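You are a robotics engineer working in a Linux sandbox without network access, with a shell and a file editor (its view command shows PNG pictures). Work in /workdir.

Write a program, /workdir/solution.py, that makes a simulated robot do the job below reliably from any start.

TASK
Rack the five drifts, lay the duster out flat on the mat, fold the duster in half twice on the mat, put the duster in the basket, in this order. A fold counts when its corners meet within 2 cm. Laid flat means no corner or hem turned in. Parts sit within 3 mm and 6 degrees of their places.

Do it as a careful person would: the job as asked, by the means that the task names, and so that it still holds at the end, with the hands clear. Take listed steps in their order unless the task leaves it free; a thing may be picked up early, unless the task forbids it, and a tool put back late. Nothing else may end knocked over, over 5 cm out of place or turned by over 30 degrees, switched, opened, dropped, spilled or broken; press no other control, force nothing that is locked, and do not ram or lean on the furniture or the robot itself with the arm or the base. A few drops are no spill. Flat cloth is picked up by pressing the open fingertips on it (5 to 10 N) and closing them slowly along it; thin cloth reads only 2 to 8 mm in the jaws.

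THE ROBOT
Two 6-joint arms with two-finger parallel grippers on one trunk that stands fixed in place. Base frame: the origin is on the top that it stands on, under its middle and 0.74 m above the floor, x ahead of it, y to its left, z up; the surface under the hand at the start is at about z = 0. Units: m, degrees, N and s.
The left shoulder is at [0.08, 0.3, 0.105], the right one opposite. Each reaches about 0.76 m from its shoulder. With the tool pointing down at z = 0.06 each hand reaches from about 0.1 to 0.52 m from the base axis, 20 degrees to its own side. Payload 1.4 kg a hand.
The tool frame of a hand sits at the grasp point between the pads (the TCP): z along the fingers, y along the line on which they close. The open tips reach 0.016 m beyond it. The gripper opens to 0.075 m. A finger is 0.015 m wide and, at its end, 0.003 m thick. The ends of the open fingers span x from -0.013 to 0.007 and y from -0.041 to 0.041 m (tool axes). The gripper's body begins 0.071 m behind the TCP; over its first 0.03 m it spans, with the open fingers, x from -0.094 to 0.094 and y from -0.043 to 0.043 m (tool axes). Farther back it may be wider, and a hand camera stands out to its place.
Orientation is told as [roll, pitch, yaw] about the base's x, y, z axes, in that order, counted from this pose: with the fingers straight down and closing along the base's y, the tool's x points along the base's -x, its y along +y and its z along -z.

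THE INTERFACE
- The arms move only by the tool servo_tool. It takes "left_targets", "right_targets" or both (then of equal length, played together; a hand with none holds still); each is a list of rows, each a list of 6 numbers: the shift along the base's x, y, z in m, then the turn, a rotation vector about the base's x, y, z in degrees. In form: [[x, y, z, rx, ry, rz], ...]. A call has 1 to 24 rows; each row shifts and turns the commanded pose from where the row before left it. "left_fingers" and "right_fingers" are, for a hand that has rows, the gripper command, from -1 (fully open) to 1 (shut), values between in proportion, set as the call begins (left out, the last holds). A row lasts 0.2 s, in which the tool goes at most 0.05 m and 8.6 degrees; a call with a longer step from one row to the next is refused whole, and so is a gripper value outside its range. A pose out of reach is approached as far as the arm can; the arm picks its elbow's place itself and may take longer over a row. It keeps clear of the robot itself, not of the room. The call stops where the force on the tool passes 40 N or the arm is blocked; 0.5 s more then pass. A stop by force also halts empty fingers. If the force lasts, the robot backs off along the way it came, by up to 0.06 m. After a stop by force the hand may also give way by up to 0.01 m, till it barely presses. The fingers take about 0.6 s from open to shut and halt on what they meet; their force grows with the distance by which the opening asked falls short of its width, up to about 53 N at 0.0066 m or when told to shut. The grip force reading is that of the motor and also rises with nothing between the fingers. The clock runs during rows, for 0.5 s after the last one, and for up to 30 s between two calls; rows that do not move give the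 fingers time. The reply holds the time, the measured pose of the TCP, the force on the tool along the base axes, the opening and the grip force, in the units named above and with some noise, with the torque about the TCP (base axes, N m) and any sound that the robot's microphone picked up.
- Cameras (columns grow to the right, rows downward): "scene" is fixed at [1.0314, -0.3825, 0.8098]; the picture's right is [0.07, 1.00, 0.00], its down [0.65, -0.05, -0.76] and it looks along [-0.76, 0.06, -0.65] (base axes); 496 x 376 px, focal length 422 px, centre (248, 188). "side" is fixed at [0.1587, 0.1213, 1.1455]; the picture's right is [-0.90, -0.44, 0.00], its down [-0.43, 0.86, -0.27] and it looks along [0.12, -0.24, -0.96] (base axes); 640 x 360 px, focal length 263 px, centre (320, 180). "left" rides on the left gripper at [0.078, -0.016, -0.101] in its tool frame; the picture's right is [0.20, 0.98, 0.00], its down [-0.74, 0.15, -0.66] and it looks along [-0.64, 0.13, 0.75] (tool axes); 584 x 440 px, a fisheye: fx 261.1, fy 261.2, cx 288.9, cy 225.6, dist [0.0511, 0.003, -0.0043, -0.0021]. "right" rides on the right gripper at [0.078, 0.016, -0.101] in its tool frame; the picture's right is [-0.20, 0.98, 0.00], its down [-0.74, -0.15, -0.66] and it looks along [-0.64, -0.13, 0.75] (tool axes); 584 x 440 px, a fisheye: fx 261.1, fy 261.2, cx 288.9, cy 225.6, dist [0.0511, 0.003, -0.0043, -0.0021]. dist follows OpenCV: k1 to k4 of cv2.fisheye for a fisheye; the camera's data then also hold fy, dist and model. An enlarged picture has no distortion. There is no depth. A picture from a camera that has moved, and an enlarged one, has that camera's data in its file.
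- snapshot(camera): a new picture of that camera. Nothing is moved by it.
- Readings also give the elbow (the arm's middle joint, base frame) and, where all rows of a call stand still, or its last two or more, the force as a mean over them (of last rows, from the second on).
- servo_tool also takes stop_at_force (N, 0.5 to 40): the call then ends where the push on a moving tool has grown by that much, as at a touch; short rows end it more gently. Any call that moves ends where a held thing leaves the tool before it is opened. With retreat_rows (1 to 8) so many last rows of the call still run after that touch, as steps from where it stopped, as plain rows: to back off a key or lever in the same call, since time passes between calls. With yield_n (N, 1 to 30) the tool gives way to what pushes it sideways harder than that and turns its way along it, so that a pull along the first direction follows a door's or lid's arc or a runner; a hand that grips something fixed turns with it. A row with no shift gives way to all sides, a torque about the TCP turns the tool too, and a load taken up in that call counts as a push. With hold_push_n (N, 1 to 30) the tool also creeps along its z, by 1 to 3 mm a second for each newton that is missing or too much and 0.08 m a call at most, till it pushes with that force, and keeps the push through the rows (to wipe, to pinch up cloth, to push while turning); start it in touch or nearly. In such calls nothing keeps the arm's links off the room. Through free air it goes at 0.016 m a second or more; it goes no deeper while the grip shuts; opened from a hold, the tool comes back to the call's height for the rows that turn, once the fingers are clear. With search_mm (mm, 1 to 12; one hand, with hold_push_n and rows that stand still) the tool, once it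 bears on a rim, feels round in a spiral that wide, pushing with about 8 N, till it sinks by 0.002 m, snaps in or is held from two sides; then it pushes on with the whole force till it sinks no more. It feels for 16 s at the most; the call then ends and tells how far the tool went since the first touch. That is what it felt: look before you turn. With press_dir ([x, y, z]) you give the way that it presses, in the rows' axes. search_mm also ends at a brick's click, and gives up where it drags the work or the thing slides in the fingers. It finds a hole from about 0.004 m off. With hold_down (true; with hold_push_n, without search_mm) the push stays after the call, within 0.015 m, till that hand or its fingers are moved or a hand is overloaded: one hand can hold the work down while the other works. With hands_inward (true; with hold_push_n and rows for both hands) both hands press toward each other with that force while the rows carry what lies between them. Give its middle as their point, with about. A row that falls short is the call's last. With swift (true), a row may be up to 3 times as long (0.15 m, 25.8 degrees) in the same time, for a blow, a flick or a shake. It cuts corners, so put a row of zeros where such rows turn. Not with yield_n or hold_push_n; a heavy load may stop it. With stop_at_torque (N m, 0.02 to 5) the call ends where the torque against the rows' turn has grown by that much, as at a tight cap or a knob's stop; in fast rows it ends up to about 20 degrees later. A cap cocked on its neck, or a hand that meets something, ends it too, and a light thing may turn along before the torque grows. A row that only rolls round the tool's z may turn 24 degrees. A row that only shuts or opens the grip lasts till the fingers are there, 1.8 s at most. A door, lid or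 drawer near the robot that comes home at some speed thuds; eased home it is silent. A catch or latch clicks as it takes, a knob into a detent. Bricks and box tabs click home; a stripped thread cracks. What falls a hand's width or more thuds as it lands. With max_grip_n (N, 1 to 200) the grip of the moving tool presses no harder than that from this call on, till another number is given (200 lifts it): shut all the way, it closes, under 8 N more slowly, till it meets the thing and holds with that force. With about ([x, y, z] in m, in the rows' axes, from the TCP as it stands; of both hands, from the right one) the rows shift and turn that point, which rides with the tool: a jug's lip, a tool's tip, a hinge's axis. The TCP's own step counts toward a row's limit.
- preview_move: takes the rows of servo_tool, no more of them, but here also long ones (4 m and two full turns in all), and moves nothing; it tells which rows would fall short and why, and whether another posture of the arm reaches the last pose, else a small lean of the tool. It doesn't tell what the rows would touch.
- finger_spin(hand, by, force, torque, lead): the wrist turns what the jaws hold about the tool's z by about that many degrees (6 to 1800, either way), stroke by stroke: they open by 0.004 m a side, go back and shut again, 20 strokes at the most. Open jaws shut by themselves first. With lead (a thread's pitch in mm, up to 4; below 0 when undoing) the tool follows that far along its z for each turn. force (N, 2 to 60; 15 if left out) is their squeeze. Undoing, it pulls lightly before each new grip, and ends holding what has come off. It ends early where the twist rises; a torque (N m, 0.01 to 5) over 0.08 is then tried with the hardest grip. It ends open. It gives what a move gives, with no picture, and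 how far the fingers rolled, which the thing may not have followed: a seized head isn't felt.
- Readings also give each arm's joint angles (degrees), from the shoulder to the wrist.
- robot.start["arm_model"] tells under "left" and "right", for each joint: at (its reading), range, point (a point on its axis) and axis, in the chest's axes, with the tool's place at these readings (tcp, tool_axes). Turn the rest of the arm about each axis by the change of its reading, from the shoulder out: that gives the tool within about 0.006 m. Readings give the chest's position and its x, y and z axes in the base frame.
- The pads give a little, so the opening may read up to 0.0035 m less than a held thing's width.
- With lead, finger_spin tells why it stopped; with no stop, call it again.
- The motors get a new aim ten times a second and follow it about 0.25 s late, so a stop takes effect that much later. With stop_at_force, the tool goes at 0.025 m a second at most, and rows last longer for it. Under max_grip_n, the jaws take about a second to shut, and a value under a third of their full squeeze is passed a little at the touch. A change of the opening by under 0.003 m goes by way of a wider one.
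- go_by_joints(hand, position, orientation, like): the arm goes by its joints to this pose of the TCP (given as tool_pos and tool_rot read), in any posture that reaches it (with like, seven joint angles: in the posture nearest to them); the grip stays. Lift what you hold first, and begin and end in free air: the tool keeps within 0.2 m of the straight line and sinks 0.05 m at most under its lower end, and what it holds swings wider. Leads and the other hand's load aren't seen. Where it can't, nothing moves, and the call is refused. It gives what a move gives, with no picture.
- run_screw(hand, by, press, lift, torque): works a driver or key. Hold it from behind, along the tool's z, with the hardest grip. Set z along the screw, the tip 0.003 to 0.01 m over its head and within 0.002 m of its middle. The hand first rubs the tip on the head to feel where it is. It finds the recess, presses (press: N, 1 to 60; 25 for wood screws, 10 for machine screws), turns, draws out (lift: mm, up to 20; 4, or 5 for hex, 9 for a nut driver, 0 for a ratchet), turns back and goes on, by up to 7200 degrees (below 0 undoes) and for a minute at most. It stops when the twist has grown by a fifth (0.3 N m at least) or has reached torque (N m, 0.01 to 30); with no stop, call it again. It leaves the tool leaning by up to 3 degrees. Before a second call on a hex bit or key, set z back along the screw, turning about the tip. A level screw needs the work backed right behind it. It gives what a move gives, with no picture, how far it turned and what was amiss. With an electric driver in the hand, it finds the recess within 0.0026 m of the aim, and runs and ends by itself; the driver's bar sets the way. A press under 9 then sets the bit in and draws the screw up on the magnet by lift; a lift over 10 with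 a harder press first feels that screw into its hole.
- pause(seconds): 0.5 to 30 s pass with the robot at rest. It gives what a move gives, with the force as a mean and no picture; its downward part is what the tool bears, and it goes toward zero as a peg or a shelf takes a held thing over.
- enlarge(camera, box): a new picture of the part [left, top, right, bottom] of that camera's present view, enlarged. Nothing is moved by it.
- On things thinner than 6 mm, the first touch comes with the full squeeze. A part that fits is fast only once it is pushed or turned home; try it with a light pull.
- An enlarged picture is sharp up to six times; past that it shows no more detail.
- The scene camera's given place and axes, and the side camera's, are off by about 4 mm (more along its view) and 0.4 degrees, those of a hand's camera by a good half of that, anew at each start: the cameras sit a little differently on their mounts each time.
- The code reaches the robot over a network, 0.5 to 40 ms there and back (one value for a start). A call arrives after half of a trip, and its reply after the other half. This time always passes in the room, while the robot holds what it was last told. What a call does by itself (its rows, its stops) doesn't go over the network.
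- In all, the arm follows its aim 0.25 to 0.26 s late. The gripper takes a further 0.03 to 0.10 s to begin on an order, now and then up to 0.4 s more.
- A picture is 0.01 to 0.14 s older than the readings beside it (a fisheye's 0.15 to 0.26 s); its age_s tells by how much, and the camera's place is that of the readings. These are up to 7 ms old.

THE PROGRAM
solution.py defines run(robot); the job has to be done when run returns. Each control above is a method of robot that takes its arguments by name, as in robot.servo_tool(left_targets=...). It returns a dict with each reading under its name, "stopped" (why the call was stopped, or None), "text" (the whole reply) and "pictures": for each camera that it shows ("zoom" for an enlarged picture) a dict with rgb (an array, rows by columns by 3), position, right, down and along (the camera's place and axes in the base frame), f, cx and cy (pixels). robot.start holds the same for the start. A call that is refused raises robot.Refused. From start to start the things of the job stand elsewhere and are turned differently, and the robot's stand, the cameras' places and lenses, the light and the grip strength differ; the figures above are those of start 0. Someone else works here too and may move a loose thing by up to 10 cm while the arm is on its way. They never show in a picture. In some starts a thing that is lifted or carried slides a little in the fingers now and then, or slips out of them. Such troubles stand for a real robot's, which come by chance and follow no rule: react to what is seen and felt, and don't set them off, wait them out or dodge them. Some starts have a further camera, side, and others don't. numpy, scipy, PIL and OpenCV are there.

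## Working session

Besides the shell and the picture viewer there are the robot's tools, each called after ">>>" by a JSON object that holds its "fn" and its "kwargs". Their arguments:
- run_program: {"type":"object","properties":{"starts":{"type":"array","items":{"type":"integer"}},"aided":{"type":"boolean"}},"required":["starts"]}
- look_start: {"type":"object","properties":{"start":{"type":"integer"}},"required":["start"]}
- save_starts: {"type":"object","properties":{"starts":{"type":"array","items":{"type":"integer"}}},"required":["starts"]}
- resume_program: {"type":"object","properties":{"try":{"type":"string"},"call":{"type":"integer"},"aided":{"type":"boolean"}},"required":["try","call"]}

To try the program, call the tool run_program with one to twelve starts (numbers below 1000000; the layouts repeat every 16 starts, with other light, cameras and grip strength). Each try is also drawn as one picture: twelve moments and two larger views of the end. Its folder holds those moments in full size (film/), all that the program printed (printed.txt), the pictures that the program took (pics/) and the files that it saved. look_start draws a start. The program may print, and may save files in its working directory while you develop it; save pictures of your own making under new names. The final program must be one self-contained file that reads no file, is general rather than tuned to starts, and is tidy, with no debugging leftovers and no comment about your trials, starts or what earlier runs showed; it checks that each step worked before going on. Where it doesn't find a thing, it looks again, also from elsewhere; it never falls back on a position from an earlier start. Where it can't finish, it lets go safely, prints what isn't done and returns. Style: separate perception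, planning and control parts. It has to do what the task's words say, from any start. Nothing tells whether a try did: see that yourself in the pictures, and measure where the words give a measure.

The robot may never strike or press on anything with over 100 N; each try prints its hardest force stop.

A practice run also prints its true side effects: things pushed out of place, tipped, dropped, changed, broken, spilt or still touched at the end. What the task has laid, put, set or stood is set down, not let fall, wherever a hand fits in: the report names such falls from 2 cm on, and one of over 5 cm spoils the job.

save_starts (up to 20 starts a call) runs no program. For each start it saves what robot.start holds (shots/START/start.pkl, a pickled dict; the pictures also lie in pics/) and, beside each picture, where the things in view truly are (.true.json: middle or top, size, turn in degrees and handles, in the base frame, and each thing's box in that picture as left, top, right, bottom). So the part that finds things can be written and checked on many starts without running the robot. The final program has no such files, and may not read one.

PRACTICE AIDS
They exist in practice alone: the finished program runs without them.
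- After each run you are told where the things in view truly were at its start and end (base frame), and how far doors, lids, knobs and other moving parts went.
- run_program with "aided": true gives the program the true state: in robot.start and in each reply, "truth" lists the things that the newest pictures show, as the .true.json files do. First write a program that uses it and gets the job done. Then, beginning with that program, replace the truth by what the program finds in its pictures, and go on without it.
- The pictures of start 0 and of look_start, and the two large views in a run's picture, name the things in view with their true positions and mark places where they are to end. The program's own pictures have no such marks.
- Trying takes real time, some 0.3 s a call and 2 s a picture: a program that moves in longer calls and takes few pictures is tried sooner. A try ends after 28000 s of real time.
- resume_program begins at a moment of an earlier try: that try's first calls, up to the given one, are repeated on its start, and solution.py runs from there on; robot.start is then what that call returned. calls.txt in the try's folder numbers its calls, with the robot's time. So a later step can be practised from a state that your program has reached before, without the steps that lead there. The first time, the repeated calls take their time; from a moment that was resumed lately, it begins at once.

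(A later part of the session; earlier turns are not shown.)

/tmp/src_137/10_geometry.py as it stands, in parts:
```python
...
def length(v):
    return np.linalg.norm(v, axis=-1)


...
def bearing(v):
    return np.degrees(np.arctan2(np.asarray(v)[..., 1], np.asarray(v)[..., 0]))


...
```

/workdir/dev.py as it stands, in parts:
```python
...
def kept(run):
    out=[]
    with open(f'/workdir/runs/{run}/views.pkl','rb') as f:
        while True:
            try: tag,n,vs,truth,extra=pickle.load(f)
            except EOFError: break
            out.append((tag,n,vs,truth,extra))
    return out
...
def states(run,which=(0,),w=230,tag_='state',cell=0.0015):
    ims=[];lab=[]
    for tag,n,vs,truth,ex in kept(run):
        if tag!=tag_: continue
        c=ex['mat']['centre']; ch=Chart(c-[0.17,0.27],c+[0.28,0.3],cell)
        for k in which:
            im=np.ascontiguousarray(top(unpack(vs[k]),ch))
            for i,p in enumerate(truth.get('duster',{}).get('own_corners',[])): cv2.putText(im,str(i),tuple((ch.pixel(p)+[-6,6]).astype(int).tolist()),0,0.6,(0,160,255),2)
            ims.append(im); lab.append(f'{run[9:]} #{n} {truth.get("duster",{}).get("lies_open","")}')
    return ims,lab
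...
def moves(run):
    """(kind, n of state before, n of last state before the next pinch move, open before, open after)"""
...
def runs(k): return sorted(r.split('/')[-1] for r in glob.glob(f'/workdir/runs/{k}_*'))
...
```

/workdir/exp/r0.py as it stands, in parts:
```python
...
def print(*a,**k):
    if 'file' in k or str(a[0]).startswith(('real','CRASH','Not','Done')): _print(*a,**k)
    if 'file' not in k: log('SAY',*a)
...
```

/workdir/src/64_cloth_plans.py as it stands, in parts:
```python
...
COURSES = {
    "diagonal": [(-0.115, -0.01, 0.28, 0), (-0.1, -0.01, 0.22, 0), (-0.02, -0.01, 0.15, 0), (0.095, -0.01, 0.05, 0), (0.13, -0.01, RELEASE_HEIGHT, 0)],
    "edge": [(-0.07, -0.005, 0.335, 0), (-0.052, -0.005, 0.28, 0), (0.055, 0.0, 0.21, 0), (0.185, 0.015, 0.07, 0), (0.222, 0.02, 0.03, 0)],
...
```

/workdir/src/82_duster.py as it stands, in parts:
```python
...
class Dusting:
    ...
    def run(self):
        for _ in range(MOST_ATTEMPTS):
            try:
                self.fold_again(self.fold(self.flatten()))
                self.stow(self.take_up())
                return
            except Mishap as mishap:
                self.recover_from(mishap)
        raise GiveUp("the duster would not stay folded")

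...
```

View /workdir/my/m.png

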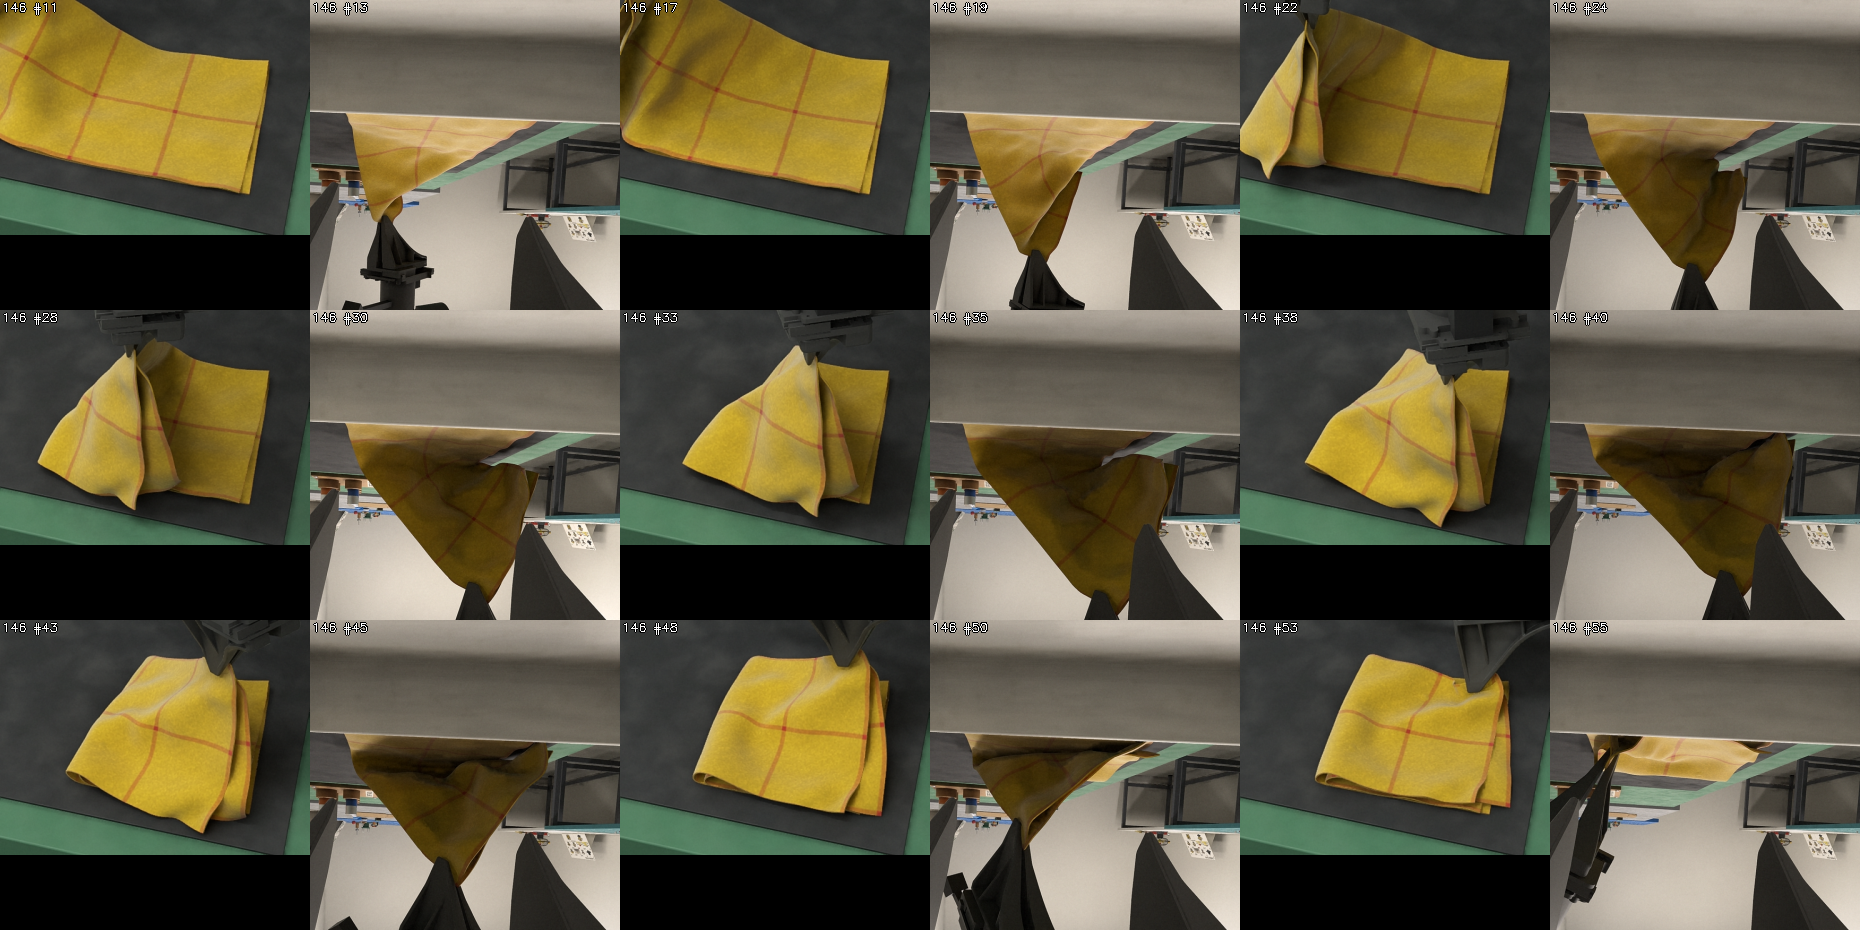

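```bash
cd /workdir; python3 - <<'F'
from dev import *
f=lambda a:str((1000*np.array(a)).round().astype(int).tolist()).replace(' ','')
for run in runs('138')+runs('139')+runs('104')+runs('093'):
    K=kept(run)
    for j,(tag,n,vs,tr,ex) in enumerate(K):
        if tag=='fold':
            t0,n0,vs0,tr0,ex0=[k for k in K[:j] if k[0]=='state'][-1]
            c=np.array(tr0['duster']['own_corners']); idx=[int(np.argmax(c[:,:2]@d)) for d in ([-1,1],[1,1],[1,-1],[-1,-1])]
            h=np.array(tr['duster']['own_corners'])[idx]; c=c[idx]
            M=[m for m in moves(run) if m[1][0]<n0]; dg=''
            Dm=[m for m in M if m[0]=='diagonal']
            if Dm:
                t=np.array([k for k in K if k[1]==Dm[-1][2][0][0]][0][3]['duster']['own_corners'])[idx]; dg='AC' if length(t[0]-t[2])>length(t[1]-t[3]) else 'BD'
            q=[np.array(k[3]['duster']['own_corners'])[idx] for k in K[j+1:j+2] if k[0]=='fold_again']
            print(run,''.join(m[0][0] for m in M)[-4:],idx,'crease',dg,'AC-BD',f(length(c[0]-c[2])-length(c[1]-c[3])),'yaw',round(bearing(c[1]+c[2]-c[0]-c[3])),'| A-B',f(h[0]-h[1]),'D-C',f(h[3]-h[2]),'hem yaw',round(bearing(h[1]-h[2])-90),*[f(x[3]-x[2]) for x in q])
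F
```

```text
138_start136 tdeh [2, 1, 0, 3] crease BD AC-BD 10 yaw -2 | A-B [-11,20,-15] D-C [4,14,0] hem yaw -4 [14,-39,0]
138_start137 tdeh [2, 3, 0, 1] crease BD AC-BD 0 yaw -2 | A-B [4,6,-2] D-C [1,3,-1] hem yaw 3 [12,-17,1]
138_start138 tde [3, 0, 1, 2] crease AC AC-BD -6 yaw -3 | A-B [2,-5,0] D-C [-1,-6,-3] hem yaw -1 [4,-5,3]
138_start140 ttde [1, 2, 3, 0] crease AC AC-BD 13 yaw -3 | A-B [-2,-4,-1] D-C [-2,-2,-8] hem yaw -2 [15,-7,0]
139_start143 defh [1, 0, 3, 2] crease AC AC-BD -4 yaw 3 | A-B [1,1,-6] D-C [-1,-2,-1] hem yaw -1 [10,-8,3]
139_start144 edeh [3, 2, 1, 0] crease BD AC-BD -7 yaw -1 | A-B [4,-4,-7] D-C [0,-6,-3] hem yaw 0 [12,-5,3]
139_start146 dehh [2, 1, 0, 3] crease AC AC-BD 9 yaw -2 | A-B [-4,9,-4] D-C [3,9,-13] hem yaw -1 [12,-32,12]
139_start147 tdeh [1, 0, 3, 2] crease BD AC-BD -12 yaw -1 | A-B [2,-8,1] D-C [-2,-8,1] hem yaw 0 [13,-4,-7]
139_start148 ttde [0, 3, 2, 1] crease AC AC-BD 0 yaw 4 | A-B [-1,3,0] D-C [0,2,-5] hem yaw -5 [14,-31,-7]
139_start148 ftde [1, 2, 3, 0] crease AC AC-BD -13 yaw 5 | A-B [1,-3,-1] D-C [5,-6,-8] hem yaw -2 [15,-7,2]
139_start151 dehh [1, 0, 3, 2] crease AC AC-BD -8 yaw 4 | A-B [-11,-26,-1] D-C [-2,-6,-1] hem yaw -1 [13,-10,0]
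139_start152 ehhh [1, 2, 3, 0] crease AC AC-BD 7 yaw -2 | A-B [-23,-5,-1] D-C [0,-1,-2] hem yaw 0 [11,-10,-3]
139_start153 tdeh [0, 3, 2, 1] crease AC AC-BD 1 yaw -2 | A-B [-2,1,-6] D-C [3,1,-15] hem yaw 0 [5,-25,25]
104_start122  [3, 2, 1, 0] crease  AC-BD -5 yaw -2 | A-B [3,1,-7] D-C [1,-1,-7] hem yaw 1
093_start122 dehh [3, 2, 1, 0] crease AC AC-BD -4 yaw -1 | A-B [1,15,-12] D-C [34,10,-4] hem yaw -5
093_start123 tdeh [2, 1, 0, 3] crease BD AC-BD 15 yaw -3 | A-B [-3,5,-1] D-C [0,5,-9] hem yaw -1 [12,1,36]
093_start123 tdeh [2, 3, 0, 1] crease AC AC-BD 13 yaw -1 | A-B [-5,-1,-22] D-C [0,7,-8] hem yaw -1 [-2,-8,23]
093_start125 tdeh [1, 0, 3, 2] crease AC AC-BD -3 yaw -1 | A-B [-22,-14,0] D-C [0,-7,-2] hem yaw 0 [7,0,3]
093_start126 dehh [1, 0, 3, 2] crease BD AC-BD 1 yaw -1 | A-B [-2,2,-12] D-C [7,-3,-2] hem yaw -1 [22,-1,1]
093_start128 dtde [3, 2, 1, 0] crease AC AC-BD -6 yaw 1 | A-B [-1,-2,-14] D-C [-5,-3,0] hem yaw 0 [46,22,-14]
093_start129 dehh [1, 2, 3, 0] crease BD AC-BD -19 yaw 3 | A-B [0,-3,-5] D-C [2,-15,-9] hem yaw -2 [6,3,-4]
```

```bash
cd /workdir; wc -l src/*.py exp/*.py; cat src/64_cloth_plans.py
```

```text
   240 src/10_geometry.py
   154 src/20_views.py
   240 src/30_mat.py
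   206 src/40_drifts.py
   214 src/45_duster.py
   136 src/60_paths.py
   105 src/62_drift_plans.py
   294 src/64_cloth_plans.py
   195 src/70_control.py
   162 src/80_racking.py
   294 src/82_duster.py
    21 src/90_run.py
    18 exp/b1.py
    66 exp/c1.py
    79 exp/c2.py
    47 exp/d1.py
    43 exp/devlib.py
    37 exp/e1.py
     5 exp/e10.py
     8 exp/e11.py
    20 exp/e12.py
    22 exp/e2.py
    33 exp/e3.py
    21 exp/e4.py
    33 exp/e5.py
    21 exp/e6.py
    20 exp/e7.py
    22 exp/e8.py
    59 exp/e9.py
     7 exp/f1.py
     9 exp/f2.py
    20 exp/g0.py
     7 exp/g1.py
     1 exp/gg.py
    51 exp/h0.py
     7 exp/h1.py
    14 exp/h2.py
    28 exp/h3.py
    11 exp/h4.py
    39 exp/h5.py
    17 exp/h6.py
    74 exp/k0.py
     9 exp/k1.py
   169 exp/lib0.py
    11 exp/m0.py
     4 exp/m1.py
     7 exp/n1.py
     6 exp/n2.py
     7 exp/n3.py
     8 exp/n4.py
    25 exp/p1.py
     8 exp/p2.py
    13 exp/q1.py
    16 exp/q2.py
    28 exp/r0.py
     1 exp/r1.py
    16 exp/s1.py
    28 exp/s2.py
    46 exp/s3.py
    33 exp/s4.py
     8 exp/s5.py
     4 exp/t1.py
    11 exp/t2.py
    15 exp/t3.py
     7 exp/t4.py
    38 exp/u1.py
    11 exp/u2.py
    30 exp/v0.py
     4 exp/v1.py
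     4 exp/w0.py
    19 exp/w1.py
    11 exp/w2.py
     9 exp/w3.py
    15 exp/w4.py
     7 exp/w5.py
    14 exp/x1.py
    24 exp/x2.py
    17 exp/x3.py
    16 exp/x4.py
    37 exp/z1.py
    26 exp/z2.py
     8 exp/z3.py
    24 exp/z4.py
  3894 total


# ======================================================================================
# Planning: how to hold and lay the duster
# ======================================================================================

LOOKOUT = {RIGHT: [-47, -40, 112, 79, 74, 105], LEFT: [43, 0, 70, 65, 57, 58]}
STROKE_YAW = {RIGHT: 30.0, LEFT: -10.0}
RELEASE_HEIGHT = 0.012
STROKE_MARGIN, STROKE_SPREAD, STROKE_LAG = 0.038, 0.004, {RIGHT: 0.017, LEFT: 0.028}
FOOT_SPARE = 0.145
# For the point midway between the hands: x and y from the flat duster's place, z, and the fingers' forward lean.
COURSES = {
    "diagonal": [(-0.115, -0.01, 0.28, 0), (-0.1, -0.01, 0.22, 0), (-0.02, -0.01, 0.15, 0), (0.095, -0.01, 0.05, 0), (0.13, -0.01, RELEASE_HEIGHT, 0)],
    "edge": [(-0.07, -0.005, 0.335, 0), (-0.052, -0.005, 0.28, 0), (0.055, 0.0, 0.21, 0), (0.185, 0.015, 0.07, 0), (0.222, 0.02, 0.03, 0)],
    "hem": [(-0.07, -0.005, 0.295, 0), (-0.052, -0.005, 0.265, 0), (0.05, 0.0, 0.195, 0), (0.18, 0.015, 0.07, 0), (0.214, 0.02, 0.03, 0)],
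    "fold": [(0.18, 0.0, 0.19, 0), (0.177, 0.0, 0.155, 0), (0.12, 0.0, 0.122, 10), (0.07, 0.0, 0.085, 20), (0.005, 0.0, 0.04, 30),
             (-0.022, 0.0, RELEASE_HEIGHT, 30)],
}
FOLD_LEAD, FOLD_DEPTH, FOLD_OPENING = {RIGHT: -0.0035, LEFT: -0.001}, {RIGHT: 0.004, LEFT: 0.014}, 0.046
# For the right fingertips in the second fold: x and y from the left open corner, z, their yaw, their lean and its bearing.
TURNING_OVER = [(-0.11, -0.25, 0.09, -53, 0, 0), (-0.06, -0.215, 0.135, -25, 10, 0)]
TURNING_BACK = [(-0.095, -0.06, 0.075, 65, 25, 60), (-0.05, -0.11, 0.13, 30, 15, 30)]
OVERHEAD = [(-0.025, -0.163, 0.153, 5, 15, 0), (-0.012, -0.11, 0.16, 22, 15, 20), (-0.015, -0.06, 0.155, 24, 15, 30)]
LANDING = [(-0.017, -0.046, 0.132, 24, 15, 30)]
LOWERING = [(-0.06, -0.042, 0.115, 48, 20, 50), (-0.1, -0.04, 0.078, 70, 25, 60), (-0.124, -0.031, 0.018, 90, 30, 30)]
SCOOP_OPENING, SCOOP_DEPTH = 0.068, 0.058


def lookout(hand, mat):
    """A pose from which the hand's camera overlooks the mat."""
    aside = mat.frame.centre[1] - FOOT[RIGHT][1] + 0.02 if hand == LEFT else 0.0
    return tool_pose(hand, LOOKOUT[hand]).moved(np.array([0.0, aside, 0.0]))


def flat_place(mat):
    """Where the duster is to lie flat: at the mat's far edge, ahead of the right arm's foot."""
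    play = (mat.size - DUSTER_SIDE) / 2 - [0.0, 0.002]
    return np.clip(FOOT[RIGHT] + [1.0, 0.02], mat.frame.centre - play, mat.frame.centre + play)


class Grip(NamedTuple):
    """How a hand pinches the cloth at a tip of its outline."""
    tip: Tip
    pose: Pose
    opening: float
    cost: float

    @property
    def yaw(self):
        return bearing(self.pose.axes[:, 1]) - 90

    @property
    def spot(self):
        return self.pose.at(TIP)[:2]


def grip_at(hand, tip, other, aim):
    """The best pinch at a tip: where the arm can, and always at a straight side, the jaws close along the rim.

    `other` is the other hand's pose; `aim` is the yaw that suits the move to come.
    """
    off, lean, _ = box_points(range(0, 360, 10 if tip.cover < 0.5 else 180), range(-20, 41, 5), (0,)).T
    yaw, askew = bearing(tip.inward) + off, np.abs(wrap(off, 180)) / 90
    spots = tip.point + column(0.022 + 0.009 * askew) * tip.inward
    options = Pose.placing(TIP, at_height(spots, CLOTH_LEVEL + 0.0001 * np.abs(lean)), attitude(yaw, lean))
    cost = (30 * (hardship(hand, options) + hardship(hand, options.moved(0.03 * UP)) + crowding({hand: options, OTHER[hand]: other}))
            + 70 * askew + 0.7 * np.abs(lean) + 0.1 * sideways(hand, options) + 0.3 * np.abs(wrap(yaw - aim)))
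    best = cost.argmin()
    return Grip(tip, options.item(best), 0.055 + 0.017 * askew[best], cost[best])


def grips_at(tips, mat, aims):
    """The best pinches of both hands at once, each at its tip."""
    pairs = []
    for first, second in (HANDS, HANDS[::-1]):
        grip = grip_at(first, tips[first], lookout(second, mat).moved(UP), aims[first])
        pairs.append({first: grip, second: grip_at(second, tips[second], grip.pose, aims[second])})
    return min(pairs, key=cost_of)


def cost_of(grips):
    return sum(grip.cost for grip in grips.values())


def holding_at(hand, xy, z, yaw, lean=0.0, towards=0.0):
    return holding_pose(hand, at_height(xy, z), leaning(lean, towards) @ attitude(yaw))


def set_lower(hand, pose, z):
    """The pose that has the fingertips no higher than z, and the hand upright enough to keep off the table."""
    lean = np.degrees(np.arccos(np.clip(-pose.axes[2, 2], -1, 1)))
    return holding_pose(hand, np.minimum(pose.at(TIP), [np.inf, np.inf, z]), leaning(min(30 - lean, 0), bearing(pose.axes[:, 2])) @ pose.axes)


class Move(NamedTuple):
    """A way to move the duster: pinches, then stretches of stations, each a pose for every hand that holds."""
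    kind: str
    grips: dict
    stretches: list


def tip_to_unfold(outline, history, mat):
    """The upper layer's corner, if the duster has just been folded twice and lies on the mat or in the basket; or None."""
    crossing = history[-1] == "second fold" and outline.crossing_near(outline.middle, outline.yaw() - 90 * (mat.beyond(outline.middle) > 0))
    return crossing.corner.deeper(0.025) if crossing else None


def tip_to_draw(outline, passed_over, mat, basket, random):
    """The tip that is most likely a corner and can be pinched, unless it is near the point to be passed over."""
    def doubt(tip):
        hindered = (max(0.16 - length(tip.point - FOOT[RIGHT]), 0.0) + max(tip.point[0] - mat.table_rim + 0.03, 0.0)
                    + max(0.045 - abs(basket.beyond(tip.point + 0.022 * tip.inward)), 0.0))
        return (tip.cover - 0.5 * length(tip.point - outline.middle) + 0.02 * random.normal()
                + 0.3 * (length(tip.point - passed_over) < 0.08) + 10 * hindered)

    return min([*outline.tips, Tip(outline.middle, unit(FOOT[RIGHT] - outline.middle))], key=doubt)


def drawing_out(tip, mat):
    """The move that hangs the duster from one tip and trails it across the mat, which draws out the opposite corner."""
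    start, end = mat.frame.centre + [0.15, -0.33], mat.frame.centre + [0.01, 0.17]
    yaw = max(bearing(start - end), arm_bearing(RIGHT, end) - 100)
    grip = grip_at(RIGHT, tip, lookout(LEFT, mat), bearing(tip.inward))
    above = (grip.spot + mat.frame.centre + [0.15, -0.1]) / 2
    up = [(above, 0.25, (wrap(grip.yaw) + yaw) / 2), (start + [0.0, 0.1], 0.42, yaw), (start, 0.45, yaw)]
    down = [(start + share * (end - start), z, yaw) for share, z in ((0.08, 0.37), (0.45, 0.16), (0.85, 0.04), (1.0, RELEASE_HEIGHT))]
    return Move("tip", {RIGHT: grip}, [[{RIGHT: holding_at(RIGHT, *station)} for station in way] for way in (up, down)])


def swivel_for(left, right):
    """The turn that brings two points side by side before the robot."""
    return wrap(90 - bearing(left - right))


def laying(kind, grips, span, place):
    """The move that hangs the duster between both hands and trails it onto the mat along the course of its kind."""
    left, right = grips[LEFT].spot, grips[RIGHT].spot
    swivel, middle, apart = swivel_for(left, right), (left + right) / 2, length(left - right)

    def station(centre, z, lean=0.0, share=1.0):
        half = heading(90 - (1 - share) * swivel) * min(span, apart + share * (span - apart)) / 2
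        return {hand: holding_at(hand, centre - MIRROR[hand] * half, z, grip.yaw + share * swivel, lean) for hand, grip in grips.items()}

    top, *rest = np.array(COURSES[kind]) + np.append(place, [0, 0])
    up = [station(middle + share * (top[:2] - middle), rise * top[2], 0.0, share) for share, rise in ((0.2, 0.45), (0.6, 0.85), (1.0, 1.0))]
    return Move(kind, grips, [up, [station(point[:2], *point[2:]) for point in rest]])


def best_grips(pairs, mat):
    """The best pinches at one of these pairs of tips, each given as left, right and an extra cost; or None."""
    options = []
    for left, right, extra in pairs:
        swivel = swivel_for(left.point, right.point)
        if abs(swivel) < 70 and max(left.point[0], right.point[0]) < mat.table_rim - 0.01:
            grips = grips_at({LEFT: left, RIGHT: right}, mat, {LEFT: -60 - swivel, RIGHT: -30 - swivel})
            if cost_of(grips) < 250:
                options.append((cost_of(grips) + extra, grips))
    return min(options, key=lambda option: option[0], default=(0, None))[1]


def span_of(grips):
    return length(grips[LEFT].spot - grips[RIGHT].spot)


def laying_by_diagonal(outline, mat):
    """The move that lays the duster as a triangle, held by two opposite corners, or None."""
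    grips = best_grips([(left, right, 0) for left, right in itertools.permutations(outline.tips, 2)
                        if length(left.point - right.point) > 0.365 and max(left.cover, right.cover) < 0.36], mat)
    return grips and laying("diagonal", grips, min(span_of(grips) + 0.015, 0.385), flat_place(mat))


def laying_by_edge(outline, mat):
    """The move that opens a triangle, held by one of its ends and by the upper layer at its apex, or None."""
    apex, pairs = outline.tip_towards(180), []
    crossing = outline.corner_crossing(apex.point, bearing(-apex.inward))
    for end in outline.tips if crossing else []:
        bend, misfit = outline.bend_between(apex, end), length(apex.point - end.point) - DUSTER_SIDE
        if -0.07 < misfit < 0.025 and end.cover < 0.36 and bend < 0.03:
            held_hem, side_hem = sorted(-crossing.ways, key=lambda way: way @ (apex.point - end.point))
            pair = Tip(crossing.corner.point + 0.045 * side_hem, held_hem).deeper(0.005), end
            pairs.append((*sorted(pair, key=lambda tip: -tip.point[1]), 4000 * bend + 2000 * abs(misfit)))
    grips = best_grips(pairs, mat)
    return grips and laying("edge", grips, min(span_of(grips) + 0.01, 0.265), flat_place(mat))


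def laying_by_hem(outline, mat):
    """The move that lays an open duster anew, held at both sides just behind its far hem, or None."""
    left, right = outline.tip_towards(45).point, outline.tip_towards(-45).point
    along = unit(left - right)

    def side_tip(corner, inward):
        behind = corner + (0.04 + max(corner[0] - mat.table_rim + 0.04, 0.0)) * across(along)
        return Tip(outline.nearest_inside(behind, 0.02) - 0.02 * inward, inward)

    grips = best_grips([(side_tip(left, -along), side_tip(right, along), 0)], mat) if 0.22 < length(left - right) < 0.34 else None
    return grips and laying("hem", grips, min(span_of(grips) + 0.035, 0.272), flat_place(mat))


def since(history, *kinds):
    """The moves that came after the last one of these kinds."""
    return list(itertools.takewhile(lambda kind: kind not in kinds, reversed(history)))


def next_laying(outline, history, mat):
    """The move with both hands that opens the duster further after moves of these kinds, or None.

    Laying it anew by its hem is worth while as long as it gets more open each time.
    """
    least_area = [0.6, 0.85, 0.93, 0.97, 0.97, np.inf][since(history, "tip", "diagonal", "fold").count("hem")]
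    if history[-1] == "fold" or outline.area > least_area and np.mean(outline.rim[:, 0] > mat.table_rim - 0.005) < 0.15:
        return laying_by_hem(outline, mat)
    if history[-1] == "diagonal":
        return laying_by_edge(outline, mat)
    return laying_by_diagonal(outline, mat)


def next_stroke(outline, history, mat):
    """The stroke for a duster that has been laid open beyond the mat's edge, unless it would be too short to move it; or None."""
    if since(history, "edge", "hem") not in ([], ["back"], ["back", "back"]) or outline.area < 0.4 or mat.beyond(outline.rim).max() < 0.016:
        return None
    starts, ends = drawing_back(outline, mat)
    return (starts, ends) if any(length(ends[hand] - starts[hand]) > STROKE_LAG[hand] + 0.02 for hand in HANDS) else None


def pressing(spots, resting):
    """The poses in which these hands press their shut fingertips on the cloth, each at its spot."""
    paths = steered({hand: [holding_pose(hand, spot, attitude(STROKE_YAW[hand]))] for hand, spot in spots.items()}, resting)
    return {hand: path[0] for hand, path in paths.items()}


def drawing_back(outline, mat):
    """Where the hands press on a duster that lies too far out, and where they draw it, which it follows with some lag.

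    They keep away from a corner that is turned in and from the right arm's foot, and draw the hem taut between them.
    """
    frame = Frame(outline.middle, outline.yaw())
    low, high = np.percentile(frame.to_local(outline.rim), [5, 95], axis=0)
    frame.centre = frame.to_base([low[0] + DUSTER_SIDE / 2, (low[1] + high[1]) / 2])
    starts, ends = {}, {}
    for hand in HANDS:
        side = np.array([0.0, -MIRROR[hand]])
        missing = length(outline.rim - frame.to_base(DUSTER_SIDE / 2 * (side - [1.0, 0.0]))).min()
        starts[hand] = outline.nearest_inside(frame.to_base([STROKE_MARGIN - DUSTER_SIDE / 2, 0.0] + np.clip(0.155 - 1.5 * missing, 0.07, 0.135) * side), 0.02)
        ends[hand] = flat_place(mat) + frame.to_local(starts[hand]) + STROKE_SPREAD * side - [STROKE_LAG[hand], 0.0]
    ahead, aside = ends[RIGHT] - FOOT[RIGHT]
    short = max(np.sqrt(max(FOOT_SPARE ** 2 - aside ** 2, 0.0)) - ahead, 0.0)
    return starts, {hand: end + [short, 0.0] for hand, end in ends.items()}


def first_fold(outline, mat):
    """The move that lifts a flat duster by the middles of two sides and lays the hanging halves on each other, or None."""
    frame, tips = Frame(outline.middle, outline.yaw()), {}
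    for hand in HANDS:
        crossing = outline.crossing_near(frame.to_base([0.0, -MIRROR[hand] * CHECK]), frame.yaw)
        if crossing is None:
            return None
        start, outward = crossing.point + FOLD_LEAD[hand] * crossing.ways[0], -MIRROR[hand] * crossing.ways[1]
        tips[hand] = Tip(start + outline.extent(start, outward) * outward, -outward).deeper(FOLD_DEPTH[hand])
    grips = {hand: grip._replace(opening=FOLD_OPENING) for hand, grip in grips_at(tips, mat, {LEFT: -90, RIGHT: -90}).items()}
    return laying("fold", grips, span_of(grips) + 0.003, flat_place(mat))


def second_fold(rise, corner, correction):
    """Stretches that turn the right half over like a page, until it hangs above the left open corner, and lay it down from there.

    The correction sets how far the half is drawn back, and how far to the side its corners land.
    """
    return [[{RIGHT: holding_at(RIGHT, corner + [x, y] + correction * [1.0, min(z / 0.13, 1.0)], z, *turn)} for x, y, z, *turn in way]
            for way in (rise + OVERHEAD, LANDING, LOWERING)]


def scooping(outline):
    """The pose in which one right fingertip stands on the mat before the near creases, and the other on the folded duster."""
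    yaw = outline.yaw()
    within = Frame(outline.middle, yaw).to_base([0.0, 0.015])
    spot = within - (outline.extent(within, -heading(yaw)) - SCOOP_DEPTH + SCOOP_OPENING / 2) * heading(yaw)
    return within_reach(RIGHT, Pose.placing(TIP, at_height(spot, CLOTH_LEVEL), leaning(4.5, yaw) @ attitude(yaw + 90)))


def stowing(pose, corner, basket):
    """Stations that tow the folded duster, held at this pose, into the basket, and where its open corner then lies.

    The hand keeps low, where the layers stay together, and turns so that the open corner trails behind it.
    """
    start, entry = pose.at(TIP)[:2], Frame(basket.frame.centre, 75 + wrap(basket.frame.yaw + 15, 90))
    marks = [start, start + 0.1 * heading(125), entry.to_base([-0.09, -0.09]), entry.to_base([0.028, -0.008])]
    trailing, yaw = length(start - corner), bearing(pose.axes[:, 1]) - 90 - bearing(start - corner)
    stations = []
    for point in BPoly(np.array(marks)[:, None], [0, 1])(np.linspace(0, 1, 13)[1:]):
        corner = point + trailing * unit(corner - point)
        z = min(np.interp(basket.beyond(point), [-0.01, 0.12], [0.1, 0.03]), 0.018 + 1.3 * length(point - marks[-1]))
        stations.append({RIGHT: holding_at(RIGHT, point, z, yaw + bearing(point - corner))})
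    return stations, corner
```

```bash
cd /workdir; cat src/82_duster.py; cat src/90_run.py
```

```text
# ======================================================================================
# The job: the duster
# ======================================================================================

PINCH_PUSH = {"hold_push_n": 8, "press_dir": [0, 0, -1]}
PAT_PUSH = {"hold_push_n": 6, "press_dir": [0, 0, -1]}
STROKE_STOOP = {RIGHT: 1.0, LEFT: 2.4}
WRIST_WINDUP = 0.017
FOUR_LAYERS = 0.0025
CARRY = 0.14
MOST_ATTEMPTS, MOST_MOVES, MOST_LAYINGS = 10, 60, 7


class Dusting:
    """Lays the duster flat on the mat, folds it twice and puts it in the basket."""

    def __init__(self, rig, mat, rack):
        self.rig, self.mat, self.rack = rig, mat, rack
        self.random = np.random.default_rng(0)
        self.views, self.basket = [], None
        self.holding, self.history = set(), ["start"]

    def run(self):
        for _ in range(MOST_ATTEMPTS):
            try:
                self.fold_again(self.fold(self.flatten()))
                self.stow(self.take_up())
                return
            except Mishap as mishap:
                self.recover_from(mishap)
        raise GiveUp("the duster would not stay folded")

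    def recover_from(self, mishap):
        print(f"The duster: {mishap}.")
        self.free_hands()

    # ---------------------------------------------------------------- looking

    def glance(self, level=CLOTH_LEVEL, reach=0.25):
        """The duster's outline as the cameras show it from where they are, or None."""
        middle = at_height(self.mat.frame.centre + [0.04, reach - 0.25], 0.0)
        self.views = [self.rig.look_closer(camera, middle, reach) for camera in self.rig.fixed]
        self.views += [self.rig.look(hand) for hand in HANDS if self.rig.pose(hand).at(TIP)[2] > 0.06]
        return find_duster(self.views, self.mat, self.rack, level)

    def outline(self, level=CLOTH_LEVEL):
        return need(self.glance(level), "it was lost from sight")

    def survey(self, level=CLOTH_LEVEL):
        """Finds the basket and the duster's outline, with both hands out of the way."""
        rig = self.rig
        for left, right, reach in ((lookout(LEFT, self.mat), lookout(RIGHT, self.mat), 0.25),
                                   (overlooking(LEFT, 20), overlooking(RIGHT, 35), 0.42),
                                   (lookout(LEFT, self.mat), overlooking(RIGHT, -30), 0.42)):
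            rig.withdraw({LEFT: left, RIGHT: right})
            outline = self.glance(level, reach)
            self.basket = find_basket(self.views + list(map(rig.look, rig.fixed)), self.mat)
            if self.basket and outline and outline.tips and (reach > 0.25 or self.mat.beyond(outline.middle) < 0):
                return outline
        raise GiveUp("the duster was not found" if self.basket else "the basket was not found")

    def check_unmoved(self, outline):
        view = self.rig.look_closer(next(iter(self.rig.fixed)), at_height(outline.middle, 0.0), 0.28)
        need(not has_moved(self.views[0], view, self.mat), "it is not where it was")

    # ---------------------------------------------------------------- handling

    def holds(self, hand):
        return 0.0004 < self.rig.opening(hand) < 0.02

    def hover_over(self, poses, opening):
        need(self.rig.travel({hand: within_reach(hand, pose.moved(0.045 * UP)) for hand, pose in poses.items()}, opening), "the way was blocked")
        for hand in poses:
            self.rig.look(hand)

    def touch_down(self, poses, opening=None):
        self.rig.line(shifted(poses, 0.015 * UP), opening=opening)
        self.rig.settle(shifted(poses, 0.013 * UP), within=0.003, tries=2)
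        need(self.rig.line(shifted(poses, -0.004 * UP), speed=CREEP, free=False), "the hand did not get down to it")

    def shut_on_cloth(self, hands):
        """Presses the open fingertips down and shuts them along the cloth."""
        self.rig.hold(hands, rows=5, **PINCH_PUSH)
        self.rig.hold(hands, rows=6, opening=0.0, **PINCH_PUSH)
        self.holding.update(hands)
        self.lift(hands, 0.025, opening=0.0)

    def lift(self, hands, height, opening=None):
        goals = {hand: self.rig.pose(hand).moved(height * UP) for hand in hands}
        self.rig.line(goals, opening=opening)
        self.rig.settle(goals, within=0.012, tries=2)

    def centre_on_line(self, poses):
        """Sets the open fingertips down anew until a line of the check runs midway between them."""
        rig = self.rig
        for _ in range(4):
            offsets = {hand: line_offset(rig.look_closer(hand, rig.pose(hand).at(TIP), 0.05), rig.pose(hand), rig.opening(hand))
                       for hand in poses}
            poses = {hand: pose.moved(offsets[hand] * pose.axes[:, 1]) for hand, pose in poses.items() if abs(offsets[hand]) > 0.002}
            if not poses:
                return
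            self.touch_down(poses)

    def pinch(self, grips, outline, on_line=False):
        """Takes hold of the cloth; a hand that misses tries once more, a little farther in."""
        self.hover_over({hand: grip.pose for hand, grip in grips.items()}, JAW_SPAN)
        self.check_unmoved(outline)
        for deeper in (0.0, 0.007):
            poses = {hand: grip.pose.moved(at_height(deeper * grip.tip.inward, 0.0)) for hand, grip in grips.items()}
            self.touch_down(poses, {hand: grips[hand].opening + deeper for hand in poses})
            if on_line:
                self.centre_on_line(poses)
            self.shut_on_cloth(poses)
            grips = {hand: grip for hand, grip in grips.items() if not self.holds(hand)}
            if not grips:
                return
        raise Mishap("the fingers missed it")

    def carry(self, *stretches):
        for stations in stretches:
            need(self.rig.line(*stations, speed=CARRY, opening=0.0), "the move was cut short")
            need(all(map(self.holds, self.holding)), "it slipped out of the fingers")

    def release(self, hands, opening=0.05):
        """Opens the fingers just above the cloth and draws them back."""
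        rig = self.rig
        poses = {hand: rig.pose(hand) for hand in hands}
        rig.hold(poses, rows=2, opening={hand: min(opening, 0.016 / (abs(pose.axes[2, 1]) + 1e-3)) for hand, pose in poses.items()})
        back = {hand: pose.moved(0.01 * UP - 0.025 * pose.axes[:, 2]) for hand, pose in poses.items()}
        rig.line(back, shifted(back, 0.03 * UP), speed=2 * CREEP)
        self.holding -= set(poses)

    def free_hands(self):
        """Lowers whatever the hands still hold onto the mat and opens them."""
        rig = self.rig
        self.holding = set(filter(self.holds, self.holding))
        tips = {hand: rig.pose(hand).at(TIP) for hand in self.holding}
        if not tips:
            return
        middle = np.mean(list(tips.values()), axis=0)
        if middle[2] > 0.07 or middle[0] > self.mat.table_rim - 0.05:
            for hand in set(HANDS) - self.holding:
                rig.travel({hand: lookout(hand, self.mat)}, opening=JAW_SPAN)
            above = shifted({hand: rig.pose(hand) for hand in tips}, max(0.12 - middle[2], 0.0) * UP)
            rig.line(above, shifted(above, at_height(flat_place(self.mat) + [-0.01, 0.05] - middle[:2], 0.15 * (middle[2] < 0.12))))
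        for z, speed in ((0.05, SLOW), (0.025, CREEP)):
            rig.line({hand: set_lower(hand, rig.pose(hand), z) for hand in tips}, speed=speed)
        self.release(tips)

    def touch(self, spots):
        poses = pressing({hand: at_height(spot, CLOTH_LEVEL) for hand, spot in spots.items()}, self.rig.poses())
        self.hover_over(poses, 0.01)
        self.touch_down(poses)

    def pat(self, hand, spot):
        """Flattens what a pinch has raised."""
        self.touch({hand: spot})
        self.rig.hold([hand], rows=6, **PAT_PUSH)
        self.lift([hand], 0.05)

    def bear_down(self, paths):
        """Leads the hands along their paths, a little below the height at which their fingertips have come to rest."""
        levels = {hand: self.rig.pose(hand).at(TIP)[2] for hand in paths}
        paths = {hand: [stooping(hand, pose.moved((levels[hand] - pose.at(TIP)[2]) * UP), STROKE_STOOP[hand]) for pose in path]
                 for hand, path in paths.items()}
        need(self.rig.move(paths, 2 * CREEP, free=False, onward=True), "the stroke was cut short")
        return {hand: path[-1] for hand, path in paths.items()}

    def stroke(self, starts, ends):
        """Presses shut fingertips on the cloth and draws it along the mat, each hand from its start to its end.

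        The soft wrists lag behind; they catch up as the fingers are slowly taken off.
        """
        rig = self.rig
        self.touch(starts)
        goals = pressing({hand: rig.pose(hand).at(TIP) + at_height(ends[hand] - starts[hand], 0.0) for hand in starts}, rig.poses())
        paths = steered({hand: [rig.pose(hand)] * 2 + straight(hand, rig.pose(hand), goal, count=9) for hand, goal in goals.items()}, rig.poses())
        for first, last in ((0, 1), (1, 4), (4, 7), (7, 10)):
            told = self.bear_down({hand: path[first:last + 1] for hand, path in paths.items()})
        rig.move({hand: [pose, stooping(hand, pose.moved(0.005 * UP), -2 * STROKE_STOOP[hand])] for hand, pose in told.items()},
                 CREEP / 5, free=False, onward=True)
        self.lift(starts, 0.05)

    def scoop(self, outline):
        """Takes all the layers at the near creases: one finger stays put and pins them, the other turns them up against it."""
        rig, pose = self.rig, scooping(outline)
        inward = -unit(pose.axes[:2, 1])
        self.hover_over({RIGHT: pose}, JAW_SPAN)
        self.check_unmoved(outline)
        self.touch_down({RIGHT: pose}, SCOOP_OPENING)
        pin = pose.at(TIP)[:2] @ inward + SCOOP_OPENING / 2 + 0.003
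        rig.hold([RIGHT], rows=5, **PINCH_PUSH)
        rig.hold([RIGHT], rows=2, shift=WRIST_WINDUP * inward, **PINCH_PUSH)
        for opening in np.linspace(SCOOP_OPENING, 0.029, 5)[1:]:
            lag = pin - opening / 2 - rig.pose(RIGHT).at(TIP)[:2] @ inward
            rig.hold([RIGHT], opening=opening, shift=np.clip(lag, 0.003, 0.012) * inward, **PINCH_PUSH)
        self.shut_on_cloth([RIGHT])
        need(self.holds(RIGHT) and rig.opening(RIGHT) > FOUR_LAYERS, "the fingers missed some of its layers")

    # ---------------------------------------------------------------- the steps

    def let_hang(self):
        """Lets the held hem fall open over the table's rim, provided that enough lies on the table to bear it."""
        self.release([RIGHT])
        self.rig.travel({RIGHT: lookout(RIGHT, self.mat)}, opening=JAW_SPAN)
        outline = self.glance()
        need(outline and outline.area * np.mean(outline.cells[:, 0] < self.mat.table_rim - 0.12) > 0.11, "too little of it lies on the table")
        self.release([LEFT])

    def flatten(self):
        """Moves the duster until it lies flat on the mat. Returns its outline."""
        history, passed_over = self.history, np.full(2, np.inf)
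        for _ in range(MOST_MOVES):
            outline = self.survey()
            stroke = next_stroke(outline, history, self.mat)
            if not stroke and is_spread(outline) and self.mat.beyond(outline.rim).max() < 0.03:
                return outline
            try:
                if stroke:
                    history.append("back")
                    self.stroke(*stroke)
                    continue
                tip = tip_to_unfold(outline, history, self.mat) or tip_to_draw(outline, passed_over, self.mat, self.basket, self.random)
                move = next_laying(outline, history, self.mat) or drawing_out(tip, self.mat)
                history.append(move.kind)
                passed_over = move.grips[min(move.grips)].spot
                self.pinch(move.grips, outline)
                self.carry(*move.stretches)
                passed_over = self.rig.pose(min(move.grips)).at(TIP)[:2]
                if passed_over[0] > self.mat.table_rim:
                    self.let_hang()
                else:
                    self.release(move.grips)
            except Mishap as mishap:
                self.recover_from(mishap)
        raise GiveUp("the duster would not lie flat")

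    def fold(self, flat):
        """Folds the flat duster in half; the right hand keeps its hold on the crease. Returns the left open corner."""
        move = need(first_fold(flat, self.mat), "its middle was not found")
        self.history.append(move.kind)
        self.pinch(move.grips, flat, on_line=True)
        self.carry(*move.stretches)
        self.release([LEFT])
        self.rig.withdraw({LEFT: lookout(LEFT, self.mat)})
        ends = open_corners(self.outline())
        need(ends and all(length(shift) < 0.01 for _, shift in ends), "the first fold is not true")
        upper, shift = ends[1]
        return upper.point + shift / 2

    def fold_again(self, corner):
        """Turns the right half over onto the left one, again and again until their corners meet."""
        self.history.append("second fold")
        correction = np.zeros(2)
        for rise in [TURNING_OVER] + [TURNING_BACK] * (MOST_LAYINGS - 1):
            for stations in second_fold(rise, corner, correction):
                self.carry(stations)
                self.rig.look(RIGHT)
                self.rig.settle(stations[-1], within=0.004, tries=1)
            outline = self.outline(FOLDED_LEVEL)
            miss = overshoot(outline, corner)
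            if length(miss) < 0.008 and is_quartered(outline, 45):
                break
            correction -= np.clip(0.6 * miss, -0.012, 0.012)
        self.release([RIGHT], 0.02)
        self.pat(RIGHT, corner - 0.018)

    def take_up(self):
        """Makes sure that the duster is folded true and takes hold of it. Returns its open corner."""
        for _ in range(3):
            outline = self.survey(FOLDED_LEVEL)
            need(is_quartered(outline, 45), "the second fold is not true")
            try:
                self.scoop(outline)
                return outline.outermost(45)
            except Mishap as mishap:
                self.recover_from(mishap)
        raise Mishap("it could not be picked up folded")

    def stow(self, corner):
        """Tows the folded duster, whose open corner is given, into the basket and makes sure that it is still folded."""
        rig = self.rig
        rig.withdraw({LEFT: overlooking(LEFT, 45)})
        basket = need(find_basket(list(map(rig.look, (*rig.fixed, LEFT))), self.mat), "the basket was lost from sight")
        stations, corner = stowing(rig.pose(RIGHT), corner, basket)
        self.carry(stations)
        self.release([RIGHT], 0.025)
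        rig.withdraw({RIGHT: lookout(RIGHT, self.mat)})
        views = (rig.look_closer(camera, at_height(basket.frame.centre, 0.0), 0.17) for camera in (*rig.fixed, RIGHT))
        outlines = filter(None, (find_duster([view], self.mat, self.rack, FOLDED_LEVEL) for view in views))
        need(any(is_quartered(outline, bearing(corner - outline.middle)) and basket.beyond(outline.rim).max() < 0.005 for outline in outlines),
             "it does not lie folded in the basket")


# ======================================================================================
# The job as a whole
# ======================================================================================


def run(robot):
    rig, steps, undone = Rig(robot), [], ["racking the drifts", "folding the duster and putting it in the basket"]
    try:
        rack = search_for(rig, Rack, FOOT[RIGHT] + [0.18, -0.3], 0.24, (-88, -40, -65))
        steps.append(Racking(rig, rack))
        steps[-1].run()
        undone.pop(0)
        steps.append(Dusting(rig, search_for(rig, Mat, FOOT[RIGHT] + [0.16, 0.05], 0.35, (-47, 0, 30)), rack))
        steps[-1].run()
        print("Done: the drifts are racked and the folded duster lies in the basket.")
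    except (GiveUp, Mishap, robot.Refused) as trouble:
        print(f"Not done: {' and '.join(undone)} ({trouble}).")
        for step in steps[-1:]:
            step.free_hands()
```

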